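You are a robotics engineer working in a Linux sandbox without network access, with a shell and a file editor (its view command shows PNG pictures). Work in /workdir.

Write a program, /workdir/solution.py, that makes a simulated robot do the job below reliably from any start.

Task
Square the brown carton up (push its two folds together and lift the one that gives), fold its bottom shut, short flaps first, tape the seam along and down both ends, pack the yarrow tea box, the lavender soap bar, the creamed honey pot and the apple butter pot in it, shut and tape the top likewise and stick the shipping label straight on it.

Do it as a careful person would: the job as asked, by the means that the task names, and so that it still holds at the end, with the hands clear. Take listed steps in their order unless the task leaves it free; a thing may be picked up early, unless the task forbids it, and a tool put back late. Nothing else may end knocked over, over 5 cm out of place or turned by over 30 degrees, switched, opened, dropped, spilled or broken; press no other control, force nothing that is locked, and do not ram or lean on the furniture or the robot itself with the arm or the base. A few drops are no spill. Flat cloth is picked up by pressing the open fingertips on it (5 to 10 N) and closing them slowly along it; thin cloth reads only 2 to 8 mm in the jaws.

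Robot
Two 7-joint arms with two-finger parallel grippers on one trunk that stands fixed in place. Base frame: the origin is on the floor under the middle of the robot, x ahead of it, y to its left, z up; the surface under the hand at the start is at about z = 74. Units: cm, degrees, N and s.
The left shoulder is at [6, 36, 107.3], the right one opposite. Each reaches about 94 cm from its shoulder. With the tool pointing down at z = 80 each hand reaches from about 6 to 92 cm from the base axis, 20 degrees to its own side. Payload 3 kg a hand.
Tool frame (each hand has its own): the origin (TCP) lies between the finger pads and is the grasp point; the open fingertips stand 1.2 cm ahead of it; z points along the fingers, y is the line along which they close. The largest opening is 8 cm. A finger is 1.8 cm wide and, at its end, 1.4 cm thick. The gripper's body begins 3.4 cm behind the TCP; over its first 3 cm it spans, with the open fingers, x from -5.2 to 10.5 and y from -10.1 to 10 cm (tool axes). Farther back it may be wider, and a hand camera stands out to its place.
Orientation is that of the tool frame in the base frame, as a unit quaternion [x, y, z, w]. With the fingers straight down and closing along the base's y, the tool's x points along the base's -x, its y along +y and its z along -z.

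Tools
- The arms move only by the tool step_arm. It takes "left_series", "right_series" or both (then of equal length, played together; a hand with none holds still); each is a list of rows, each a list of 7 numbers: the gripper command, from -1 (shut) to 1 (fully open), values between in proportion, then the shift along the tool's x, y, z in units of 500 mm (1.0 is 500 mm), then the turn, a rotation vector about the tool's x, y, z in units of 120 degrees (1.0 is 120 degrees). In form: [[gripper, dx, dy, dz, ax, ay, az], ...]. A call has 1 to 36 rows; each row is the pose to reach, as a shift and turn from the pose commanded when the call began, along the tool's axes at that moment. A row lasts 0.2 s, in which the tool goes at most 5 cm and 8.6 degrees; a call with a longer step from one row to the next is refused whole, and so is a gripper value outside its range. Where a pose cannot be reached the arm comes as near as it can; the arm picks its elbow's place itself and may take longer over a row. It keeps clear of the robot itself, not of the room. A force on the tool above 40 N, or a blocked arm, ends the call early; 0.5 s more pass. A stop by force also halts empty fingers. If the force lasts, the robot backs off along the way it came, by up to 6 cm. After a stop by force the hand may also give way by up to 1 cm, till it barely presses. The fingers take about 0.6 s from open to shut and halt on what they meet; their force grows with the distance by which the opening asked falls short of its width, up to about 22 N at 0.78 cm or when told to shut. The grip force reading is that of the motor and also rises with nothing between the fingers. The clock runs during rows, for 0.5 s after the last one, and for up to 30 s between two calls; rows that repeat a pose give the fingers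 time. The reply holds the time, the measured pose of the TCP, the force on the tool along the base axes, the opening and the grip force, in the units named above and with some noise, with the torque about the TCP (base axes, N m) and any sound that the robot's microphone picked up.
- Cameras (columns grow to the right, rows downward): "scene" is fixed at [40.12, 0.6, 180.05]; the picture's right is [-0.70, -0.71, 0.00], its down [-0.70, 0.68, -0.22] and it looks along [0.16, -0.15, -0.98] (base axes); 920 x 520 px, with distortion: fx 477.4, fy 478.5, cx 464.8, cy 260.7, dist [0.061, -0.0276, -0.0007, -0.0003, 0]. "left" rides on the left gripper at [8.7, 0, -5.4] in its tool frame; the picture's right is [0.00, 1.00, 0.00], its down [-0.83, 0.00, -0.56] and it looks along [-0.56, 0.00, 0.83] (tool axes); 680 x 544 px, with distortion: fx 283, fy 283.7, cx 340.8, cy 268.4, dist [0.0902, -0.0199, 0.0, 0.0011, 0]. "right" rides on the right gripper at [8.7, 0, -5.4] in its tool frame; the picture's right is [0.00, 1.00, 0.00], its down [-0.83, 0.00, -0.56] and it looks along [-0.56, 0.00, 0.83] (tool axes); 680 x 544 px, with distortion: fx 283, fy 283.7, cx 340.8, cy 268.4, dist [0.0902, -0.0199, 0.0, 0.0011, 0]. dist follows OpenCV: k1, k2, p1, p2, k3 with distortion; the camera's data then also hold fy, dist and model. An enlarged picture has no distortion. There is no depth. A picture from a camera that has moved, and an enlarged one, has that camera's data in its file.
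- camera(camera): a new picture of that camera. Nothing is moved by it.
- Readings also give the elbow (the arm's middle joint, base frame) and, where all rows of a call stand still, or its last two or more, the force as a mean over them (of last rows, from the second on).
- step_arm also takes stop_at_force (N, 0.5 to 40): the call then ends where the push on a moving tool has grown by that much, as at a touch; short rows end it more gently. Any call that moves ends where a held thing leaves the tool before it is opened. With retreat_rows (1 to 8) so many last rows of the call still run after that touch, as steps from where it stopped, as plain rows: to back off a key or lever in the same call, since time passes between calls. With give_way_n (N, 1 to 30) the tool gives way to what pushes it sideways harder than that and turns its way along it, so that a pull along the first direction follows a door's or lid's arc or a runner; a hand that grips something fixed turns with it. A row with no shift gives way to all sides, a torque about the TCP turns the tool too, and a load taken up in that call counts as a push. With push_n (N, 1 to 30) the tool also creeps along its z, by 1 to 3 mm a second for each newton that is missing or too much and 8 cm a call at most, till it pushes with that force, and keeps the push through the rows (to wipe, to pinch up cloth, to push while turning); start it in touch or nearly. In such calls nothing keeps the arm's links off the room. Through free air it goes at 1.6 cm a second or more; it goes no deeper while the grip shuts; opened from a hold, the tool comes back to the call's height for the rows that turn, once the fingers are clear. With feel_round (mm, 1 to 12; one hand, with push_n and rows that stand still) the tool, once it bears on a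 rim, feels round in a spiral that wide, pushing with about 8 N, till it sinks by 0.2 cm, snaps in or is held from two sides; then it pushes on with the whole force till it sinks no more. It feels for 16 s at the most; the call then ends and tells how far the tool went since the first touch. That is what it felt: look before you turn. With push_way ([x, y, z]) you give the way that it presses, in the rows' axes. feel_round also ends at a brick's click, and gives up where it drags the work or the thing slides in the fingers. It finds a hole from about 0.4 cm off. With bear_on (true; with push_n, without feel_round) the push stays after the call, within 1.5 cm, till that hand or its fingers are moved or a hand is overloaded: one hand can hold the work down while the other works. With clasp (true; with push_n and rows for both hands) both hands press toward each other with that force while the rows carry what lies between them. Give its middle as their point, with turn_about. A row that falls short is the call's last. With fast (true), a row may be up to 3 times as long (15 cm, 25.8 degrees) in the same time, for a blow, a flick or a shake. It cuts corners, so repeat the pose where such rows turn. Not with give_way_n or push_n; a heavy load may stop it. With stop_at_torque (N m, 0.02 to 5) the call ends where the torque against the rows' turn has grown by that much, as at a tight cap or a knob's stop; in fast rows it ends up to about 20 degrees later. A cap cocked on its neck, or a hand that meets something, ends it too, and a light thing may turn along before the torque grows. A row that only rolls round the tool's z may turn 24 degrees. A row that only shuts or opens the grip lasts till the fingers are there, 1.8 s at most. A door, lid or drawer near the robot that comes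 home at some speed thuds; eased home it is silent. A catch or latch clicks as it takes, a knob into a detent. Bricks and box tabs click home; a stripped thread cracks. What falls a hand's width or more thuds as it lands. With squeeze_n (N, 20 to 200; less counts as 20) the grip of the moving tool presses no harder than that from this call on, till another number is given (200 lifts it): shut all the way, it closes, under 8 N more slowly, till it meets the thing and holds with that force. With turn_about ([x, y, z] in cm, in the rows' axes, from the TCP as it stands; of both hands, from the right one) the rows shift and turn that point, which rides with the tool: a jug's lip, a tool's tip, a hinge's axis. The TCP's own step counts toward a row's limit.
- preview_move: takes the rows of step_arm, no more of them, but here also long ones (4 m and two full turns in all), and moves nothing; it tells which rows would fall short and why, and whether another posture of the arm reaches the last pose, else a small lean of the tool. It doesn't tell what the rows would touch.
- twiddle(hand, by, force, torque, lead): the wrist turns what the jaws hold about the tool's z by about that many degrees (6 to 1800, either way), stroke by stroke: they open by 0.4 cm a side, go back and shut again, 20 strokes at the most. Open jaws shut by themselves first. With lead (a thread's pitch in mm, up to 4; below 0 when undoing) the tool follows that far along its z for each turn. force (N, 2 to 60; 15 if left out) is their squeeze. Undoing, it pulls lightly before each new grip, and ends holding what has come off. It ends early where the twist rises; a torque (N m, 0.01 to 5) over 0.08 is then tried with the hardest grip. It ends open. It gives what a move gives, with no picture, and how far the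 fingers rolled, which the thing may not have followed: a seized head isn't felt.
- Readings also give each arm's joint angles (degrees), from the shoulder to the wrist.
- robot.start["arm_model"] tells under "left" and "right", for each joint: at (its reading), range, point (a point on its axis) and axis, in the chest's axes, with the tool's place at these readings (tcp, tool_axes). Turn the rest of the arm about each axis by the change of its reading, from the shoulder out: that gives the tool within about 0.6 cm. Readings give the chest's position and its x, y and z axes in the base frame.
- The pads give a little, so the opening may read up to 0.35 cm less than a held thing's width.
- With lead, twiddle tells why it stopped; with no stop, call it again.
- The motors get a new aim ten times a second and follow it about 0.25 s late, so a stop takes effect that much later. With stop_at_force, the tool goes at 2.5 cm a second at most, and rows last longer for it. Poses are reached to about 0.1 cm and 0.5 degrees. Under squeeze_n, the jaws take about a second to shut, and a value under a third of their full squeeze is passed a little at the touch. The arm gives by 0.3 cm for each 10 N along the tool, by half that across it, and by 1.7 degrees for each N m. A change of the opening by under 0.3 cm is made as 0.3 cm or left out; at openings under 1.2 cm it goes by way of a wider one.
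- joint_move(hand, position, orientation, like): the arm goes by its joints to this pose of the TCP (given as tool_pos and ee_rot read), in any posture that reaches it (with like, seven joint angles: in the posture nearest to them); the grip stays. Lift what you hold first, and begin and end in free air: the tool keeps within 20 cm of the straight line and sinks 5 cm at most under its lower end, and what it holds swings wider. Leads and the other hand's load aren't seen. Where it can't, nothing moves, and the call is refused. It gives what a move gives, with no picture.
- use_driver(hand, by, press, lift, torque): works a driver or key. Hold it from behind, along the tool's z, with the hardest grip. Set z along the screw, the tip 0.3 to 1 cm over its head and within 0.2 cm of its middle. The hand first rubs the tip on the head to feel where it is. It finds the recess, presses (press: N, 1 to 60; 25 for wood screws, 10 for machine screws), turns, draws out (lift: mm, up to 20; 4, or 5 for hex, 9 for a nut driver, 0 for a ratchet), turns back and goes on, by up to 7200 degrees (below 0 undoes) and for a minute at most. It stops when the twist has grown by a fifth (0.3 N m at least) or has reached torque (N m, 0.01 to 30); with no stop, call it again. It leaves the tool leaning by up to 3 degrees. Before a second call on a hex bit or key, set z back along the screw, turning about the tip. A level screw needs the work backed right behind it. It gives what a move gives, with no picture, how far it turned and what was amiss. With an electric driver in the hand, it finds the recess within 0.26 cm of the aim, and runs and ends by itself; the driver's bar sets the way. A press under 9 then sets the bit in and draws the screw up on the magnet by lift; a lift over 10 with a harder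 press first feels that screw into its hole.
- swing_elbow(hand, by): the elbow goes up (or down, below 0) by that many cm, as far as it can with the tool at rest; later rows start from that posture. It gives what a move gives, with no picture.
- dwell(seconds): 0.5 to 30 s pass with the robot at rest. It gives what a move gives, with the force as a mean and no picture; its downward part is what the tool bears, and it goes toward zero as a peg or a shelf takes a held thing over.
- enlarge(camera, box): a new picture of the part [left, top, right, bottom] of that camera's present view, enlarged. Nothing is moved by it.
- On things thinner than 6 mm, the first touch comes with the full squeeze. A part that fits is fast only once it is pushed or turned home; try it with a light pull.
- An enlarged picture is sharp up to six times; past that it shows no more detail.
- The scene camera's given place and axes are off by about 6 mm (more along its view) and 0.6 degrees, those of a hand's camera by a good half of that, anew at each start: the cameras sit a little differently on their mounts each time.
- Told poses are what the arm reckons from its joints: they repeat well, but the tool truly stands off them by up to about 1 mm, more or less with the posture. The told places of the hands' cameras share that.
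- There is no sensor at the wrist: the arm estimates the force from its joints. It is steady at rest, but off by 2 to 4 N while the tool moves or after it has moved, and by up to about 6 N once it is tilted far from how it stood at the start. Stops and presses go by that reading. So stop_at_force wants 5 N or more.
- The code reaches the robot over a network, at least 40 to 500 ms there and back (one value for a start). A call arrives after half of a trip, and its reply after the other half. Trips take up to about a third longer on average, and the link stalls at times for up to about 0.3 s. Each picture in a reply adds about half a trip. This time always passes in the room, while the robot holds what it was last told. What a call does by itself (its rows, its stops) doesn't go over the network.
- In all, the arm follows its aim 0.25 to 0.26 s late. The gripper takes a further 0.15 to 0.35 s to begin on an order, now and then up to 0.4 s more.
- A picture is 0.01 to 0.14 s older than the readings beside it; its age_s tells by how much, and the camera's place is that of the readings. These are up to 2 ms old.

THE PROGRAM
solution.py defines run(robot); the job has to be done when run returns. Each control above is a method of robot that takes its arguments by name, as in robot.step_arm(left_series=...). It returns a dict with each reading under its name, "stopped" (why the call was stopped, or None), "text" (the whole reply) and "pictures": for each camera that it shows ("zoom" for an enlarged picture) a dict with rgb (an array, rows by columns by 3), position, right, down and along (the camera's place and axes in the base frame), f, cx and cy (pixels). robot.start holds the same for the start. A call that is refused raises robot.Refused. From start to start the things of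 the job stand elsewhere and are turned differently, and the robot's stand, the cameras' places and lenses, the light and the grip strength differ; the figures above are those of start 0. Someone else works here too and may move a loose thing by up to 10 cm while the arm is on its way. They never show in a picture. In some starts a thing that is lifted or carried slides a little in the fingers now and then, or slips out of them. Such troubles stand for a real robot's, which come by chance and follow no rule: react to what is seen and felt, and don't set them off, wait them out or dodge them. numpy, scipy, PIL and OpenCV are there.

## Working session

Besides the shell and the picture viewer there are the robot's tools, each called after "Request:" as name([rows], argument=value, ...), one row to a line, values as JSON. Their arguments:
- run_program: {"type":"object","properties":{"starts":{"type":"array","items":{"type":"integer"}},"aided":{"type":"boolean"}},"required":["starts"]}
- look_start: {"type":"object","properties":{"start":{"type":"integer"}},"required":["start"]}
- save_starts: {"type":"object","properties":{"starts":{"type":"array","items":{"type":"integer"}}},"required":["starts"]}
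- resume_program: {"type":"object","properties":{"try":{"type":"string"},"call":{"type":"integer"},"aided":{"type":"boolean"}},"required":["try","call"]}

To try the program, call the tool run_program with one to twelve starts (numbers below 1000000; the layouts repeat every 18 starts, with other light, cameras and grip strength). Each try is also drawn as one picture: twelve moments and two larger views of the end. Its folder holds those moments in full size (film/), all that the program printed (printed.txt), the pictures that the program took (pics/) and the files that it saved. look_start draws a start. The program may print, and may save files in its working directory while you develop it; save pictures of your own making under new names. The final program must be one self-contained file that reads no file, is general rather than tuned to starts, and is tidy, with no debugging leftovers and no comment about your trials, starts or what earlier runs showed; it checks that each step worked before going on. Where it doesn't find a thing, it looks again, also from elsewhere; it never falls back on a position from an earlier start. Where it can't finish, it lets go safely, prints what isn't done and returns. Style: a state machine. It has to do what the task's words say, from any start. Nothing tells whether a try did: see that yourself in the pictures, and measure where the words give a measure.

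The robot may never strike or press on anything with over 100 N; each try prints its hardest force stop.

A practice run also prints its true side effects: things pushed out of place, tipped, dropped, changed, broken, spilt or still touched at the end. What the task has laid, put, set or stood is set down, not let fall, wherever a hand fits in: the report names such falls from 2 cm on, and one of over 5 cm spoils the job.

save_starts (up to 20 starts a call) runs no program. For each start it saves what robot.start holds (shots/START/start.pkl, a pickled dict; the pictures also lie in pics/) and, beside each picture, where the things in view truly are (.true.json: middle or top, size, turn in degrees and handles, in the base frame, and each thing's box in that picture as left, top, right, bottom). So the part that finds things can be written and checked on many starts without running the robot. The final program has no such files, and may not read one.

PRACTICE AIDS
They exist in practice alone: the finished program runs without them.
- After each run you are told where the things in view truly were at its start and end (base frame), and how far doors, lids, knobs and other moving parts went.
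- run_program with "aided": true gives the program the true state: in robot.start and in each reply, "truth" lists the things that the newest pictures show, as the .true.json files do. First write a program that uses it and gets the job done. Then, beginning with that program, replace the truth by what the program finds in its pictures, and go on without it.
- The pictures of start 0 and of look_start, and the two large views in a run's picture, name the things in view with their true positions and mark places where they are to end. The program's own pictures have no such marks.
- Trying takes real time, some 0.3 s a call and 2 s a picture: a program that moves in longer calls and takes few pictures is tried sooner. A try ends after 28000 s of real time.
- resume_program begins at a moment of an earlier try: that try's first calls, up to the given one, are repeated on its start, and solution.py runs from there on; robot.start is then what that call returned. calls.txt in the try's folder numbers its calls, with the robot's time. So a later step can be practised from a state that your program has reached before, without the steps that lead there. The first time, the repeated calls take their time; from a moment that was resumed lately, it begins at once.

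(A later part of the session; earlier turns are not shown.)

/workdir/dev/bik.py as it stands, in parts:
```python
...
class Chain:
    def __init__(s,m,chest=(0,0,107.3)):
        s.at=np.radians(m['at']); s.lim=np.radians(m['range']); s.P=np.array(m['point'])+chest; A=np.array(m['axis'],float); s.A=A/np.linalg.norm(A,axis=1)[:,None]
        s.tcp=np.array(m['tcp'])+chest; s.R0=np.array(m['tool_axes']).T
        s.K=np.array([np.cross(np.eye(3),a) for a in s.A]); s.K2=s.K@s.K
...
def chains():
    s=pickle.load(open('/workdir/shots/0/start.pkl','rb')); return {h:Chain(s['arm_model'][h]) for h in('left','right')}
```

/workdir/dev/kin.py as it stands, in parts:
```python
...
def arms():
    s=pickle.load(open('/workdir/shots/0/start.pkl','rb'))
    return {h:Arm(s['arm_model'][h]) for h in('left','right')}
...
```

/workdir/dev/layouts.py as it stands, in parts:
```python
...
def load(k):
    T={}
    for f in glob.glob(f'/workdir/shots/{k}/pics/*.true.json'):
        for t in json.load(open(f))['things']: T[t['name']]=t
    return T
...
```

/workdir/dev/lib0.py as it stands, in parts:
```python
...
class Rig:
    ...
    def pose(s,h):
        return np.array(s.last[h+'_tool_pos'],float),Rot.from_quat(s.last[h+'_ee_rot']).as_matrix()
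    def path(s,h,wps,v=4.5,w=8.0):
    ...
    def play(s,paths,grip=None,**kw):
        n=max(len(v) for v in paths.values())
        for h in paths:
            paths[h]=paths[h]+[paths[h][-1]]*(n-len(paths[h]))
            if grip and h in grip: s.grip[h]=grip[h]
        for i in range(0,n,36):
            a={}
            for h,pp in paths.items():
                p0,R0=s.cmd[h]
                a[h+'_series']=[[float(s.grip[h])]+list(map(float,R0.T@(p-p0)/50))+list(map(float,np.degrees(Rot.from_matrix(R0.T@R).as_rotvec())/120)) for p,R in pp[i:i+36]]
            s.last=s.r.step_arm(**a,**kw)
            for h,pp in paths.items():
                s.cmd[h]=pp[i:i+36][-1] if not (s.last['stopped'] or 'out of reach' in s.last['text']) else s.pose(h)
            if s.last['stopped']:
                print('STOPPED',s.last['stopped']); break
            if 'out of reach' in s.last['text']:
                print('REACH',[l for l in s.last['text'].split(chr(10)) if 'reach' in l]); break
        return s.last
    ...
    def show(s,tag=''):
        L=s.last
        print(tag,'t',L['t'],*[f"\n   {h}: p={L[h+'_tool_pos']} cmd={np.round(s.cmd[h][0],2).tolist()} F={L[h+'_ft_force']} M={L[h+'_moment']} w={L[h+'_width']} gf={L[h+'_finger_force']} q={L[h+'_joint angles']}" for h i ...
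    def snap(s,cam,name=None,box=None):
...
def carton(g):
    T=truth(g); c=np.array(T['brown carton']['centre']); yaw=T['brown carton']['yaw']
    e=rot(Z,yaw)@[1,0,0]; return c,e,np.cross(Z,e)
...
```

```bash
mkdir -p /workdir/src && cd /workdir/src && cat > 1_base.py <<'EOF'
"""Sets up the brown carton, packs it, tapes it shut and labels it, with two arms.

The job is a state machine (class Job). Each state looks at the things it needs, works out the hands'
paths from what it saw, picks arm postures that keep clear of the room, moves, and checks the result.
Lengths are in cm, angles in degrees and forces in N, all in the robot's base frame.
"""
from collections import Counter
from dataclasses import dataclass, field, replace
from itertools import combinations, product
from typing import NamedTuple

import cv2
import numpy as np
from scipy.optimize import least_squares
from scipy.spatial.transform import Rotation

LEFT, RIGHT = HANDS = ("left", "right")
SIDE = {LEFT: 1, RIGHT: -1}
OTHER = {LEFT: RIGHT, RIGHT: LEFT}
X, Y, Z = np.eye(3)
TABLE = 74.0


class Trouble(Exception):
    """A step did not go as it should."""


class Blocked(Trouble):
    """A thing stands where a hand has to go."""

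    def __init__(self, name):
        super().__init__(f"the {name} is in the way")
        self.name = name


# ------------------------------------------------------------------------------------------ geometry

def sin(degrees):
    return np.sin(np.radians(degrees))


def cos(degrees):
    return np.cos(np.radians(degrees))


def wrap(angle, period=360):
    return (angle + period / 2) % period - period / 2


def unit(v):
    return v / np.linalg.norm(v, axis=-1, keepdims=True)


def heading(yaw):
    return np.array([cos(yaw), sin(yaw), 0.0])


def yaw_of(v):
    return float(np.degrees(np.arctan2(v[1], v[0])))


def turn(axis, degrees):
    return Rotation.from_rotvec(axis * np.radians(degrees)).as_matrix()


def frame(z, x=None, y=None):
    """The axes, as columns, with this z and with x or y as near as can be to the given one."""
    z = unit(z)
    x = np.cross(y, z) if x is None else x - z * (x @ z)
    return np.column_stack([unit(x), np.cross(z, unit(x)), z])


def steps(first, last, size):
    """Even steps of at most this size, both ends included."""
    return np.linspace(first, last, int(np.ceil(abs(last - first) / size)) + 1)


class Pose(NamedTuple):
    p: np.ndarray
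    R: np.ndarray

    @staticmethod
    def placing(tool_point, at, R):
        """The pose with these axes that brings a point of the tool to a place."""
        return Pose(at - R @ tool_point, R)

    def moved(self, shift):
        return Pose(self.p + shift, self.R)

    def raised(self, height):
        return self.moved(height * Z)

    def turn_to(self, other):
        return Rotation.from_matrix(self.R.T @ other.R).as_rotvec(degrees=True)

    def rows_to(self, other, step, swing):
        far, wide = np.linalg.norm(other.p - self.p), np.linalg.norm(self.turn_to(other))
        return max(1, int(np.ceil(max(far / step, wide / swing))))

    def toward(self, other, share):
        swung = Rotation.from_rotvec(self.turn_to(other) * share, degrees=True).as_matrix()
        return Pose(self.p + (other.p - self.p) * share, self.R @ swung)


class Block(NamedTuple):
    """A cuboid, or a cylinder round its third axis."""
    centre: np.ndarray
    axes: np.ndarray
    half: np.ndarray
    round: bool = False

    @staticmethod
    def standing(place, yaw, size, foot=TABLE, round=False):
        return Block(np.array([place[0], place[1], foot + size[2] / 2]), turn(Z, yaw), np.array(size) / 2, round)

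    def distance(self, points):
        """How far the points are outside the block; below zero inside."""
        local = (points - self.centre) @ self.axes
        over = np.abs(local) - self.half
        if self.round:
            over = np.stack([np.hypot(local[..., 0], local[..., 1]) - self.half[0], over[..., 2]], -1)
        return np.linalg.norm(np.maximum(over, 0), axis=-1) + np.minimum(over.max(-1), 0)

    def hides(self, eye, points):
        """Which of the points lie behind the block, seen from the eye."""
        half = self.half * ([0.85, 0.85, 1] if self.round else 1) - 0.03
        start, rays = (eye - self.centre) @ self.axes, (points - eye) @ self.axes + 1e-9
        one, two = (-half - start) / rays, (half - start) / rays
        enter, leave = np.minimum(one, two).max(1), np.maximum(one, two).min(1)
        return (enter < leave) & (enter < 1) & (leave > 0)


EOF
cat > 2_things.py <<'EOF'
# -------------------------------------------------------------------------------- shapes of the things

LENGTH, WIDTH, WALL, FLAP, CARD = 24.0, 17.0, 10.1, 8.6, 0.35
LYING, INVERTED, UPRIGHT = "lying", "bottom up", "upright"


@dataclass(frozen=True)
class Thing:
    x: float
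    y: float
    yaw: float

    @property
    def place(self):
        return np.array([self.x, self.y, 0.0])

    @property
    def ahead(self):
        return heading(self.yaw)

    @property
    def aside(self):
        return heading(self.yaw + 90)

    def at(self, ahead, aside, z):
        return self.place + ahead * self.ahead + aside * self.aside + z * Z

    def toward(self, goal, share):
        return replace(self, **{name: getattr(self, name) + share * (getattr(goal, name) - getattr(self, name))
                                for name in ("x", "y", "yaw")})

    def way_to(self, goal, step=1.5, swing=4):
        count = max(np.linalg.norm(goal.place - self.place) / step, abs(goal.yaw - self.yaw) / swing, 1)
        return [self.toward(goal, share) for share in steps(0, 1, 1 / count)]

    def is_near(self, other, far, wide):
        return np.linalg.norm(self.place - other.place) < far and abs(wrap(self.yaw - other.yaw, 180)) < wide


@dataclass(frozen=True)
class Carton(Thing):
    """Lying, its place is the middle of the wall that it lies on, and it heads to the fold that gives.
    Standing, its place is its middle, and it heads along the seam, away from the robot.
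    The four upper flaps are at 0 in line with their walls and at 90 when shut."""
    stance: str = LYING
    corner: float = 2.0
    right: float = 0.0
    far: float = 0.0
    left: float = 0.0
    near: float = 0.0

    @property
    def rim(self):
        return TABLE + WALL + (FLAP if self.stance == INVERTED else CARD - 0.05)

    def blocks(self):
        one, two, up = (self.ahead, Z, -self.aside) if self.stance == LYING else (self.ahead, self.aside, Z)
        long, short = LENGTH * one, WIDTH * (cos(self.corner) * one + sin(self.corner) * two)
        first = self.at(0, 0, TABLE + CARD) if self.stance == LYING else self.at(0, 0, self.rim - WALL / 2) - short / 2
        folds = first - long / 2 + np.array([0 * long, long, long + short, short])
        panels = []
        for i, angle in enumerate((self.right, self.far, self.left, self.near)):
            span = folds[(i + 1) % 4] - folds[i]
            along, half, high = unit(span), np.linalg.norm(span) / 2, WALL / 2 - CARD * (i % 2)
            out = np.cross(along, up)
            middle = folds[i] + span / 2 + out * CARD / 2
            panels.append(Block(middle, np.column_stack([along, up, out]), np.array([half, WALL / 2, CARD / 2])))
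            for end, bend in ((1, angle), (-1, 90 * (self.stance == UPRIGHT))):
                way = end * up * cos(bend) - out * sin(bend)
                face = end * up * sin(bend) + out * cos(bend)
                hinge = middle + end * high * up - out * CARD / 2
                panels.append(Block(hinge + way * FLAP / 2 + face * CARD / 2, np.column_stack([along, way, face]),
                                    np.array([half - 0.35, FLAP / 2, CARD / 2])))
        return panels


class Kind(NamedTuple):
    """One of the goods: its looks, how it is held, and its place in the carton."""
    size: tuple
    colour: str
    depth: float        # of the grasp under its top
    off_centre: float   # of the grasp, toward the hand's camera
    aside: float        # of its place from the carton's middle
    rests_on: str = ""

    @property
    def round(self):
        return self.size[0] == self.size[1]


TEA, SOAP, HONEY, APPLE = "yarrow tea box", "lavender soap bar", "creamed honey pot", "apple butter pot"
KINDS = {
    TEA: Kind((9.5, 5.2, 3.6), "green", 0.8, 3.0, 3.3),
    SOAP: Kind((8.0, 5.0, 2.6), "purple", 0.7, 2.3, 3.5, TEA),
    HONEY: Kind((5.4, 5.4, 4.1), "yellow", 0.5, 0.0, -5.0),
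    APPLE: Kind((5.4, 5.4, 4.1), "red", 0.8, 0.0, -5.0, HONEY),
}
CARTON, GUN, FEEDER, LEAFLET, BENCH = "carton", "tape gun", "label feeder", "leaflet", "bench"


@dataclass(frozen=True)
class Good(Thing):
    name: str
    foot: float = TABLE

    @property
    def kind(self):
        return KINDS[self.name]

    @property
    def top(self):
        return self.foot + self.kind.size[2]

    def blocks(self):
        return [Block.standing(self.place, self.yaw, self.kind.size, self.foot, self.kind.round)]


@dataclass(frozen=True)
class Label(Thing):
    """Heads from its barcode end, which hangs over the feeder's edge, to its other end."""
    z: float = TABLE + 7.5
    LENGTH, WIDTH = 11.4, 7.6

    def blocks(self):
        return [Block.standing(self.place, self.yaw, (self.LENGTH, self.WIDTH, 0.1), self.z - 0.1)]


@dataclass(frozen=True)
class Feeder(Label):
    """The feeder with the label on it; its place is the label's."""

    def blocks(self):
        return super().blocks() + [Block.standing(self.at(2.6, 0, 0), self.yaw, (11.8, 12.0, 7.4))]


@dataclass(frozen=True)
class Gun(Thing):
    """Lies on its side and heads from its handle to its roller."""
    AXIS = TABLE + 2.9

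    def blocks(self):
        return [Block.standing(self.at(-8.9, -1.7, 0), self.yaw, (12.8, 2.2, 3.0), self.AXIS - 1.5),
                Block.standing(self.at(3.7, 0.75, 0), self.yaw, (11.0, 11.0, 4.8), self.AXIS - 2.4, True),
                Block.standing(self.at(14.1, -4.75, 0), self.yaw, (2.5, 2.5, 5.2), self.AXIS - 2.6, True)]


@dataclass(frozen=True)
class Leaflet(Thing):
    """Leans back from the middle of its foot, the way it heads."""
    WIDTH, SLOPE, LEAN = 42.0, 32.4, 35.0

    def blocks(self):
        way = cos(self.LEAN) * Z + sin(self.LEAN) * self.ahead
        back = np.cross(self.aside, way)
        return [Block(self.at(0, 0, TABLE) + way * self.SLOPE / 2 + 4 * back, np.column_stack([self.aside, way, back]),
                      np.array([self.WIDTH / 2, self.SLOPE / 2, 4]))]


@dataclass(frozen=True)
class Bench(Thing):
    """Its place is the left end of its front edge. The strip at its back holds stores and is kept clear of."""

    def blocks(self):
        return [Block.standing(self.at(30, -50, 0), self.yaw, (200, 300, 20), TABLE - 20),
                Block.standing(self.at(70, -50, 0), self.yaw, (30, 300, 18))]


EOF
cat > 4_arms.py <<'EOF'
# ---------------------------------------------------------------------------------------------- arms

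TIP = np.array([0, 0, 1.2])
OPEN, SHUT = 8.0, 0.0

# Balls (x, y, z, radius) in the tool's frame that cover the gripper's body and camera, and the link behind it.
HAND_BALLS = np.array([(0, y, -5.3, 1.9) for y in np.linspace(-8.3, 8.3, 9)]
                      + [(0, y, -8.0, 3.0) for y in np.linspace(-7, 7, 5)]
                      + [(-3.6, 0, -6.5, 2.2), (9.3, 0, -6.8, 2.1), (5.5, 0, -8.2, 1.8)])
FLANGE_BALLS = np.array([(0, 0, -13, 4.8), (0, 0, -17.5, 5.2), (0, 0, -22, 5.2)])
LINK_RADII = np.array([8, 7, 6.5, 6.5, 6.5, 6.5, 6.5, 6.5, 6, 6, 6, 6.5, 6, 6])


def hand_balls(opening, load=()):
    fingers = [(0, side * (opening / 2 + out), z, radius)
               for side in (1, -1) for out, z, radius in ((0.7, 0.3, 0.9), (1.0, -1.2, 1.1), (1.4, -2.6, 1.4))]
    return np.vstack([HAND_BALLS, fingers, *load])


def carried(balls, p, R):
    """Balls of the tool's frame in the base frame, for each of the poses."""
    centres = p[..., None, :] + balls[:, :3] @ np.swapaxes(R, -1, -2)
    return np.concatenate([centres, np.broadcast_to(balls[:, 3:], centres.shape[:-1] + (1,))], -1)


def room(balls, blocks):
    """The least gap between each set of balls and the blocks."""
    gaps = [(block.distance(balls[..., :3]) - balls[..., 3]).min(-1) for block in blocks]
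    return np.min(gaps, 0) if gaps else np.full(balls.shape[:-2], 99.0)


def gap(one, two):
    """The least gap between sets of balls."""
    a, b = one[..., :3], two[..., :3]
    square = (a * a).sum(-1)[..., :, None] + (b * b).sum(-1)[..., None, :] - 2 * a @ np.swapaxes(b, -1, -2)
    return (np.sqrt(np.maximum(square, 0)) - one[..., :, None, 3] - two[..., None, :, 3]).min((-1, -2))


class Arm:
    """The kinematics of one arm. Postures are joint angles in radians, and come in batches."""
    NATURAL = np.radians([0, 15, 0, 110, 0, 55, -45])

    def __init__(self, model, chest, chest_axes):
        self.at = np.radians(model["at"])
        self.low, self.high = np.radians(model["range"]).T
        self.points = np.array(model["point"]) @ chest_axes + chest
        self.axes = unit(np.array(model["axis"]) @ chest_axes)
        self.tool = Pose(np.array(model["tcp"]) @ chest_axes + chest, (np.array(model["tool_axes"]) @ chest_axes).T)
        self.cross = np.array([np.cross(np.eye(3), axis) for axis in self.axes])

    def forward(self, q):
        """The tool's place and axes, and a point on each joint's axis with that axis."""
        R, t = np.broadcast_to(np.eye(3), q.shape[:-1] + (3, 3)), 0
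        points, axes = [], []
        for i, K in enumerate(self.cross):
            points.append(R @ self.points[i] + t)
            axes.append(R @ self.axes[i])
            angle = (q[..., i] - self.at[i])[..., None, None]
            R = R @ (np.eye(3) + np.sin(angle) * K + (1 - np.cos(angle)) * (K @ K))
            t = points[i] - R @ self.points[i]
        return R @ self.tool.p + t, R @ self.tool.R, np.stack(points, -2), np.stack(axes, -2)

    def pose(self, q):
        return Pose(*self.forward(q)[:2])

    def solve(self, pose, q, rounds):
        """Moves each posture to the pose by the least turn of its joints, as the robot does; tells which got there."""
        for done in range(rounds + 1):
            p, R, points, axes = self.forward(q)
            miss = np.hstack([(pose.p - p) / 30, Rotation.from_matrix(pose.R @ np.swapaxes(R, 1, 2)).as_rotvec()])
            size = np.linalg.norm(miss, axis=1)
            if done == rounds or size.max() < 1e-3:
                return q, size < 4e-3
            lever = np.concatenate([np.cross(axes, p[:, None] - points) / 30, axes], 2)
            change = (lever @ np.linalg.solve(np.swapaxes(lever, 1, 2) @ lever + 1e-3 * np.eye(6), miss[..., None]))[..., 0]
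            change *= np.minimum(1, 0.4 / (np.abs(change).max(1, keepdims=True) + 1e-9))
            q = np.clip(q + change, self.low + 0.04, self.high - 0.04)

    def postures(self, pose, now):
        """A spread of postures that reach the pose."""
        spread = np.random.default_rng(0).normal(size=(90, 7)) * [0.8, 0.4, 0.8, 0.3, 0.8, 0.6, 1.6]
        q, there = self.solve(pose, np.clip(np.vstack([now, self.NATURAL + spread]), self.low, self.high), 25)
        distinct = []
        for posture in q[there]:
            if all(np.abs(posture - other).max() > 0.2 for other in distinct):
                distinct.append(posture)
        return np.reshape(distinct, (-1, 7))

    def follow(self, poses, q):
        """The courses of the postures that can follow the poses to the end."""
        course = q[:, None]
        for pose in poses:
            if len(course):
                q, there = self.solve(pose, course[:, -1], 5)
                course = np.concatenate([course, q[:, None]], 1)[there]
        return course[:, 1:]

    def margin(self, q):
        return np.degrees(np.minimum(q - self.low, self.high - q).min(-1))

    def balls(self, q, hand):
        """The balls that cover the arm's links, and those of the hand."""
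        p, R, points, axes = self.forward(q)
        shoulder, upper, elbow, wrist = (points[..., i, :] for i in (0, 2, 3, 5))
        forearm = axes[..., 4, :] * np.sign((axes[..., 4, :] * (wrist - elbow)).sum(-1, keepdims=True))
        centres = np.stack([shoulder - 14 * Z, shoulder, *(shoulder + share * (upper - shoulder) for share in (0.28, 0.55, 0.82)),
                            elbow - 4 * axes[..., 3, :], elbow + 4 * axes[..., 3, :],
                            *(wrist - back * forearm for back in (30, 23, 16, 9, 2)),
                            wrist - 5 * axes[..., 5, :], wrist + 5 * axes[..., 5, :]], -2)
        links = np.concatenate([centres, np.broadcast_to(LINK_RADII[:, None], centres.shape[:-1] + (1,))], -1)
        return np.concatenate([links, carried(FLANGE_BALLS, p, R)], -2), carried(hand, p, R)


@dataclass
class Leg:
    """A stretch of a move: the poses for each hand that takes part, the pace in cm a row, and a wait at its end."""
    poses: dict
    step: float = 4.5
    wait: float = 0.0
    swing: float = 8.0


def both(poses_of, *pace):
    return Leg({hand: list(poses_of(hand)) for hand in HANDS}, *pace)


def rows_of(start, leg, step, swing):
    """The leg's poses, filled in so that the hands keep time with each other."""
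    rows, last = {hand: [] for hand in leg.poses}, start
    for poses in zip(*leg.poses.values()):
        goal = dict(zip(leg.poses, poses))
        count = max(last[hand].rows_to(goal[hand], step, swing) for hand in goal)
        for hand in goal:
            rows[hand] += [last[hand].toward(goal[hand], (k + 1) / count) for k in range(count)]
        last = goal
    return rows


class Plan(NamedTuple):
    cost: float
    courses: dict
    clearance: float


class Rig:
    """Moves the arms and keeps them clear of each other and of the things in the room."""

    def __init__(self, robot, things):
        self.robot, self.things, self.reading = robot, things, robot.start
        chest, axes = np.array(self.reading["chest position"]), np.array(self.reading["chest axes"])
        self.arms = {hand: Arm(self.reading["arm_model"][hand], chest, axes) for hand in HANDS}
        self.aim = {hand: self.pose(hand) for hand in HANDS}
        self.opening = {hand: OPEN for hand in HANDS}
        self.load = {hand: () for hand in HANDS}
        self.sounds = ""

    def pose(self, hand):
        return Pose(np.array(self.reading[hand + "_tool_pos"]), Rotation.from_quat(self.reading[hand + "_ee_rot"]).as_matrix())

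    def posture(self, hand):
        return np.radians(self.reading[hand + "_joint angles"])

    def force(self, hand):
        return np.array(self.reading[hand + "_ft_force"])

    def width(self, hand):
        return self.reading[hand + "_width"]

    def balls(self, hand, q=None):
        return self.arms[hand].balls(self.posture(hand) if q is None else q, hand_balls(self.width(hand), self.load[hand]))

    def blocks(self, without=()):
        return [block for name, thing in self.things.items() if name not in without for block in thing.blocks()]

    # ---- planning

    def check_hands(self, paths, openings, touching):
        """Makes sure that the grippers meet nothing on their paths but what they are meant to touch."""
        for hand, path in paths.items():
            balls = carried(hand_balls(openings[hand], self.load[hand]), *map(np.array, zip(*path)))
            for name, thing in self.things.items():
                if name not in touching and room(balls, thing.blocks()).min() < 0.15:
                    raise Blocked(name)

    def plan(self, legs, opening=OPEN, touching=(), beside=None):
        """Picks the postures in which to begin the legs. An arm that takes no part stands in the posture 'beside'."""
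        hands = list(legs[0].poses)
        whole = Leg({hand: [pose for leg in legs for pose in leg.poses[hand]] for hand in hands})
        paths = rows_of({hand: poses[0] for hand, poses in whole.poses.items()}, whole, 5, 12)
        self.check_hands(paths, dict.fromkeys(hands, opening), touching)
        options, blocks = {}, self.blocks()
        for hand in hands:
            arm, now = self.arms[hand], self.posture(hand)
            courses = arm.follow(paths[hand], arm.postures(paths[hand][0], now))
            if not len(courses):
                raise Trouble(f"the {hand} arm does not reach")
            links, gripper = arm.balls(courses[:, ::2], hand_balls(opening, self.load[hand]))
            clear = room(links[..., 2:, :], blocks).min(1)
            cost = (self.crowding(clear) + np.maximum(0, 20 - arm.margin(courses).min(1)) ** 2 / 30
                    + 0.4 * np.linalg.norm(courses[:, 0] - now, axis=1) + 0.4 * np.abs(np.diff(courses, axis=1)).max(2).sum(1))
            best = np.argsort(cost)[:14]
            options[hand] = courses[best], np.concatenate([links, gripper], -2)[best], cost[best], clear[best]
        for hand in set(HANDS) - set(hands):
            still = np.concatenate(self.balls(hand, beside), -2)[None, None]
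            options[hand] = [None], still, np.zeros(1), np.full(1, 99.0)
        (_, left, left_cost, left_clear), (_, right, right_cost, right_clear) = options[LEFT], options[RIGHT]
        apart = np.array([gap(one, right).min(1) for one in left])
        cost = left_cost[:, None] + right_cost + self.crowding(apart)
        i, j = np.unravel_index(cost.argmin(), cost.shape)
        clearance = min(apart[i, j], left_clear[i], right_clear[j])
        if clearance < 0.3:
            raise Trouble("the arms have no room")
        return Plan(cost[i, j], {hand: options[hand][0][k] for hand, k in zip(HANDS, (i, j)) if hand in hands}, clearance)

    @staticmethod
    def crowding(clearance):
        return np.maximum(0, 6 - clearance) ** 2 / 2 + 100 * (clearance < 0.3)

    def route(self, hand, goal):
        """Postures that lead to the goal through free air, or None."""
        arm, now, blocks = self.arms[hand], self.posture(hand), self.blocks()
        other = np.concatenate(self.balls(OTHER[hand]))

        def clearance(q):
            links, gripper = self.balls(hand, q)
            return np.min([room(links[..., 2:, :], blocks), room(gripper, blocks),
                           gap(np.concatenate([links, gripper], -2), other), gap(gripper, links[..., :5, :])], 0)

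        def raised(q):
            return arm.solve(arm.pose(q).raised(8), q[None], 10)[0][0]

        share = np.linspace(0, 1, 13)[:, None]
        wanted = min(3.0, *(clearance(np.array([now, goal])) - 0.3))
        noise = np.random.default_rng(0).normal(size=(60, 7)) * np.linspace(0.1, 0.7, 60)[:, None]
        middles = np.clip((now + goal) / 2 + noise, arm.low + 0.15, arm.high - 0.15)
        routes = [[now, goal], [now, raised(now), raised(goal), goal]] + [[now, middle, goal] for middle in middles]
        routes += [[now, raised(now), middle, raised(goal), goal] for middle in middles]
        for route in routes:
            if clearance(np.vstack([a + share * (b - a) for a, b in zip(route, route[1:])])).min() >= wanted:
                return route
        return None

    # ---- moving

    def call(self, control, **arguments):
        try:
            self.reading = control(**arguments)
        except self.robot.Refused as refusal:
            raise Trouble(f"a move was refused: {refusal}")
        self.sounds += " ".join(line for line in self.reading["text"].splitlines() if "heard" in line)

    def play(self, rows, may_stop=False, **options):
        for first in range(0, len(next(iter(rows.values()))), 36):
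            part, series = {hand: poses[first:first + 36] for hand, poses in rows.items()}, {}
            for hand, poses in part.items():
                aim = self.aim[hand]
                series[hand + "_series"] = [np.r_[self.opening[hand] / 4 - 1, (pose.p - aim.p) @ aim.R / 50,
                                                  aim.turn_to(pose) / 120].tolist() for pose in poses]
            self.call(self.robot.step_arm, **series, **options)
            stopped = self.reading["stopped"] or ("out of reach" if "out of reach" in self.reading["text"] else None)
            self.aim.update({hand: self.pose(hand) if stopped else poses[-1] for hand, poses in part.items()})
            if stopped and not may_stop:
                raise Trouble(f"the arm stopped: {stopped}")
            if stopped:
                return

    def perform(self, *legs):
        """Plays the legs in as few calls as their waits allow."""
        rows, start = {}, dict(self.aim)
        for leg in legs:
            for hand, poses in rows_of(start, leg, leg.step, leg.swing).items():
                rows[hand] = rows.get(hand, []) + poses
                start[hand] = poses[-1]
            if leg.wait or leg is legs[-1]:
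                self.play(rows)
                rows = {}
            if leg.wait:
                self.call(self.robot.dwell, seconds=leg.wait)

    def go(self, hand, *poses, step=4.5, swing=8.0):
        self.perform(Leg({hand: poses}, step, swing=swing))

    def grip(self, hand, opening, **options):
        self.opening[hand] = opening
        self.play({hand: [self.aim[hand]] * 4}, may_stop=True, **options)

    def swing(self, hand, route):
        """Follows a route by joint moves, in pieces so short that the tool neither strays nor sinks far in one."""
        arm = self.arms[hand]
        for start, end in zip(route, route[1:]):
            places = arm.forward(np.linspace(start, end, 9))[0]
            stray = np.linalg.norm(places - np.linspace(places[0], places[-1], 9), axis=1).max()
            if stray > 12 or places[:, 2].min() < min(places[[0, -1], 2]) - 2.5 or np.abs(end - start).max() > 2:
                self.swing(hand, [start, (start + end) / 2, end])
            elif np.abs(end - start).max() > 0.01:
                pose = arm.pose(end)
                self.call(self.robot.joint_move, hand=hand, position=pose.p.tolist(), like=np.degrees(end).tolist(),
                          orientation=Rotation.from_matrix(pose.R).as_quat().tolist())
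                self.aim[hand] = self.pose(hand)
                if self.reading["stopped"]:
                    raise Trouble(f"the arm stopped: {self.reading['stopped']}")

    def rest_posture(self, hand):
        pose = Pose(np.array([46, 42 * SIDE[hand], 112]), frame(-Z, x=-X))
        return self.arms[hand].solve(pose, Arm.NATURAL[None], 40)[0][0]

    def travel(self, hand, goal):
        route = self.route(hand, goal)
        if route is None:
            raise Trouble(f"the {hand} arm finds no free way")
        self.swing(hand, route)

    def rest(self, *hands):
        for hand in hands:
            self.travel(hand, self.rest_posture(hand))

    def begin(self, plan):
        """Brings the arms into the plan's first postures; where they are in each other's way, one steps aside."""
        goals = {hand: course[0] for hand, course in plan.courses.items()}
        for _ in range(3):
            for hand in list(goals):
                fits = all(gap(np.concatenate(self.balls(hand, goals[hand])), np.concatenate(self.balls(other))) > 3
                           for other in goals if other != hand)
                route = self.route(hand, goals[hand]) if fits else None
                if route:
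                    self.swing(hand, route)
                    del goals[hand]
            if not goals:
                return
            if len(goals) == 2:
                self.rest(RIGHT)
        raise Trouble("the arms find no free way")


EOF
```

```text
(no output)
```

```bash
cd /workdir && cut -c1-170 runs/045_start11/printed.txt | sed 's/backT=[0-9]* frontT=[0-9]*//' | head -32; cut -c1-110 runs/013_start11/printed.txt | head -6; cut -c1-100 runs/017_start11/printed.txt | head -16; cut -c1-220 runs/019_start11/printed.txt | head -7
```

```text
jpath 1 [81, 36, -28, 83, -4, 60, 81] qL [81, 36, -27, 84, -5, 60, 81] qR [-7, 17, -15, 99, 5, 64, -34] 10 flange elbow
straddle FL [-2.1, 4.2, 19.8] FR [0.0, -0.5, 0.6]  [] 17 wrist upper ([0.1, 3.5, 28.2], [9.4, 1.9, 28.1])
[ 62.05141322 -56.81667144  76.9       ]
18.4 ([-3.6, 1.7, 1.2], [5.3, -0.0, -1.7]) 4
jpath 2 [-40, 53, 50, 64, 30, 101, 75] qL [79, 47, -24, 86, -3, 46, 85] qR [-40, 53, 50, 64, 30, 101, 74] 15 flange elbow
([-3.5, 1.8, 1.3], [5.3, 0.0, -1.7])
(15, -5) FL [-2.4, 4.6, 20.6] FR [0.2, 1.8, -4.5]  [] 9 flange elbow ([-3.5, 1.8, 1.1], [5.4, 0.0, -1.7])
(13.5, -5) FL [-2.4, 5.0, 20.6] FR [2.6, 4.0, -4.5]  [] 11 flange elbow ([-3.4, 1.7, 1.2], [5.4, -0.0, -1.7])
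(12.7, -5) FL [-2.5, 4.7, 20.6] FR [5.7, 3.4, -5.6]  ['heard: rip'] 11 flange fore ([-3.4, 1.9, 1.2], [5.4, -0.2, -1.7])
(12.6, -2) FL [-2.6, 4.8, 21.1] FR [5.2, 2.4, -5.3]  ['heard: rip'] 12 flange fore ([-3.5, 1.9, 1.3], [5.3, -0.2, -1.6])
(12.6, -0.5) FL [-2.9, 5.0, 20.8] FR [3.8, 2.9, -5.5]  [] 12 flange fore ([-3.5, 1.9, 1.2], [5.4, -0.3, -1.7])
(12.6, 0.5) FL [-2.3, 4.8, 20.6] FR [1.5, 0.9, -4.9]  [] 13 flange fore ([-3.5, 1.9, 1.2], [5.3, -0.2, -1.7])
(12, 0.6) FL [-2.3, 4.7, 21.1] FR [4.8, 1.9, -0.6]  ['heard: rip'] 13 flange fore ([-3.5, 1.9, 1.2], [5.4, -0.2, -1.7])
(8, 0.6) FL [-2.1, 4.5, 20.6] FR [5.8, 4.2, -3.1]  [] 11 flange hand ([-3.2, 2.6, 1.2], [5.1, -1.4, -1.5])
(2, 0.6) FL [-1.7, 3.8, 20.1] FR [3.5, 1.0, 11.8]  ['heard: rip'] 5 flange hand ([-3.0, 3.1, 1.0], [4.8, -1.8, -1.3])
qL [79, 47, -24, 86, -3, 46, 85] qR [-52, 34, 58, 111, 42, 76, 56]
jpath 1 [25, 21, 15, 124, 38, 15, -67] qL [25, 21, 15, 124, 38, 15, -67] qR [-52, 34, 58, 111, 42, 77, 56] 16 flange fingers
-5 FL [-0.8, 0.9, 1.8] FR [-0.2, 1.3, -0.6]  ['heard: rip, rip, rip'] 17 hand fingers ([-3.5, 2.0, 1.2], [5.3, -0.4, -1.6])
left on FL [-3.0, 2.8, 9.9] FR [0.3, 0.5, 3.2]  [] 10 wrist fingers ([-3.5, 1.9, 1.2], [5.3, -0.2, -1.6])
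qL [34, 38, 10, 104, 29, 15, -55] qR [-86, -6, 74, 140, 66, 96, 9]
(-9, 0.6, 40) FL [-3.3, 3.3, 10.3] FR [1.0, 1.7, 0.2]  ['heard: rip, rip'] 13 wrist fingers ([-3.6, 1.8, 1.2], [5.4, -0.2, -1.7])
(-12.4, 0.7, 50) FL [-2.6, 2.7, 9.9] FR [-1.0, 2.3, -0.9]  ['heard: rip'] 17 wrist fingers ([-3.6, 1.8, 1.2], [5.3, -0.2, -1.7])
(-14.2, 0.4, 50) FL [-3.7, 3.0, 10.8] FR [-0.7, 1.9, -4.1]  [] 18 wrist fingers ([-3.6, 1.7, 1.3], [5.3, -0.0, -1.7])
(-14.2, -1.2, 50) FL [-3.2, 2.8, 10.2] FR [-0.9, -0.1, -4.7]  [] 19 wrist fingers ([-3.6, 1.7, 1.2], [5.3, -0.0, -1.7])
(-13.1, -1.2, 50) FL [-2.3, 1.7, 9.6] FR [-5.2, 0.0, -4.6]  ['heard: rip'] 18 wrist fingers ([-3.6, 1.7, 1.3], [5.2, 0.1, -1.6])
(-13.1, -5, 50) FL [-2.6, 2.3, 10.0] FR [-3.0, 0.3, -4.3]  [] 19 wrist fingers ([-3.6, 1.6, 1.2], [5.3, 0.1, -1.6])
(-13.1, -5, 42) FL [-1.8, 0.7, 9.2] FR [-1.4, -0.5, -6.7]  ['heard: rip, snap'] 17 wrist fingers ([-3.7, 1.6, 1.2], [5.3, 0.1, -1.6])
(-13.1, -5, 35) FL [-2.1, 2.0, 9.8] FR [-3.6, -1.9, -4.7]  [] 15 wrist fingers ([-3.7, 1.6, 1.3], [5.3, 0.2, -1.7])
(-16, -5, 35) FL [-2.2, 2.1, 10.1] FR [2.2, 0.9, -6.4]  [] 17 wrist fingers ([-3.7, 1.5, 1.3], [5.2, 0.2, -1.6])
qL [34, 38, 10, 104, 28, 14, -55] qR [-83, -17, 61, 160, 61, 102, -19]
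jpath 1 [-10, 3, -12, 119, 12, 46, -39] qL [28, 11, 11, 123, 31, 24, -58] qR [-18, 3, -4, 119, 11, 46, -39] 38 wrist elbow
{'name': 'red tape gun', 'centre': [65.7, -54.3, 76.9], 'size': [30.7, 12.5, 5.8], 'yaw': 10.0, 'tilt': 0, 'foot_top_z': [74.0, 79.8], 'handles': [[56.8, -57.7, 76.9]]}
(1.5, 0) FL [-1.8, 7.6, 2.5] FR [1.2, -8.2, -0.2] 2.0 [58.6, -8.9, 74.2] 0
(1.9, 0.7) FL [-2.4, 11.7, 3.5] FR [1.2, -11.4, -0.2] 2.0 [58.6, -8.7, 74.4] 1
(2.3, 1.4) FL [-2.9, 15.3, 4.3] FR [2.0, -15.8, 1.1] 2.0 [58.6, -8.5, 74.6] 2
(2.7, 2.1) FL [-3.1, 17.9, 4.8] FR [1.6, -20.1, 0.4] 9.3 [58.6, -8.4, 74.2] 0
60 FL [-0.8, 5.3, 1.7] FR [0.5, -5.6, 4.1] 60.5 [58.6, -9.2, 74.2] 0
off FL [0.4, 0.7, 2.2] FR [1.0, -0.3, -0.2] 16.4 [58.6, -9.3, 74.2] 0
off FL [0.4, 0.8, 2.2] FR [0.9, -0.1, -0.1] 16.4 [58.6, -9.3, 74.2] 0
cradle FL [0.3, -0.1, 2.0] FR [0.5, -0.2, 0.6] 16.4 [58.5, -8.7, 74.2] 0
40 FL [-0.6, 3.0, 3.4] FR [0.2, -2.4, 0.4] 38.9 [58.5, -8.5, 74.2] 0
70 FL [0.2, 2.5, 2.9] FR [1.2, -1.8, -1.2] 70.4 [58.6, -8.9, 74.2] 0
80 FL [0.0, 2.7, 2.6] FR [0.5, -3.9, -0.7] 81.4 [58.7, -9.0, 74.2] 0
88 FL [-0.3, 2.7, 0.8] FR [0.7, -0.7, -0.1] 97.7 [58.8, -11.2, 74.2] 0
-0.3 FL [-0.1, 3.1, 0.1] FR [-1.5, -1.3, 3.3] 98.6 [58.9, -11.3, 74.2] 0
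-0.6 FL [0.1, 3.2, -0.3] FR [-4.4, -0.5, 9.8] 98.8 [58.9, -11.3, 74.2] 0
-0.8 FL [0.2, 3.2, 0.0] FR [-3.4, -0.9, 12.7] 98.9 [58.9, -11.3, 74.2] 0
-1.0 FL [0.4, 3.3, -0.3] FR [-4.6, -0.2, 16.2] 99.0 [58.9, -11.3, 74.2] 0
left off FL [0.3, 0.5, 1.2] FR [-4.3, 1.4, 15.9] 99.3 [58.9, -11.3, 74.2] 0
100 FL [-1.8, 0.6, 0.9] FR [-1.1, -0.2, 2.7] 112.4 [58.9, -11.3, 74.2] 0
110 FL [-1.8, 0.6, 0.8] FR [-0.7, -1.6, 0.3] 118.6 [58.7, -9.9, 74.2] 0
120 FL [-1.8, 0.7, 0.9] FR [-0.4, 0.2, 1.4] 127.4 [58.7, -9.2, 74.2] 0
135 FL [-1.6, 1.2, 1.1] FR [-4.0, -7.7, 27.2] 135.0 [58.9, -7.7, 74.2] 0
held FL [-1.7, 1.2, 1.1] FR [-2.1, -5.9, 25.4] 135.0 [58.9, -7.6, 74.2] 0
qL [-53, -33, 62, 136, 32, 64, -11] qR [33, 10, 23, 162, -130, 87, 81]
pinched FL [-0.5, 1.7, 0.9] FR [-2.8, 2.0, 0.2] backB=-0 backT=0 backwall=87 frontB=0 leftB=0 leftwall=93 rightB=-0 rightT=-0 rightwall=93 [58.8, -7.2, 74.2] -85.0 0
0.32 qL [-53, -33, 62, 136, 32, 64, -11] qR [29, 14, 18, 155, -138, 84, 79]
pitched FL [-0.1, 1.2, 2.1] FR [-0.5, -0.1, 0.1] backB=-3 backT=0 backwall=93 frontB=0 leftB=0 leftwall=87 rightB=-0 rightT=-0 rightwall=87 [48.6, -19.4, 88.1] -85.0 86
qL [-53, -33, 62, 136, 32, 64, -11] qR [23, 15, -10, 108, 3, 56, -83]
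down FL [-0.6, 0.9, 1.8] FR [0.5, -0.3, 2.2] backB=0 backT=0 backwall=94 frontB=0 leftB=0 leftT=0 leftwall=86 rightB=-0 rightT=-0 rightwall=86 [58.7, -11.3, 87.8] -180.0 90
qL [-53, -33, 62, 136, 32, 64, -11] qR [23, -3, -14, 134, -1, 49, 9]
```

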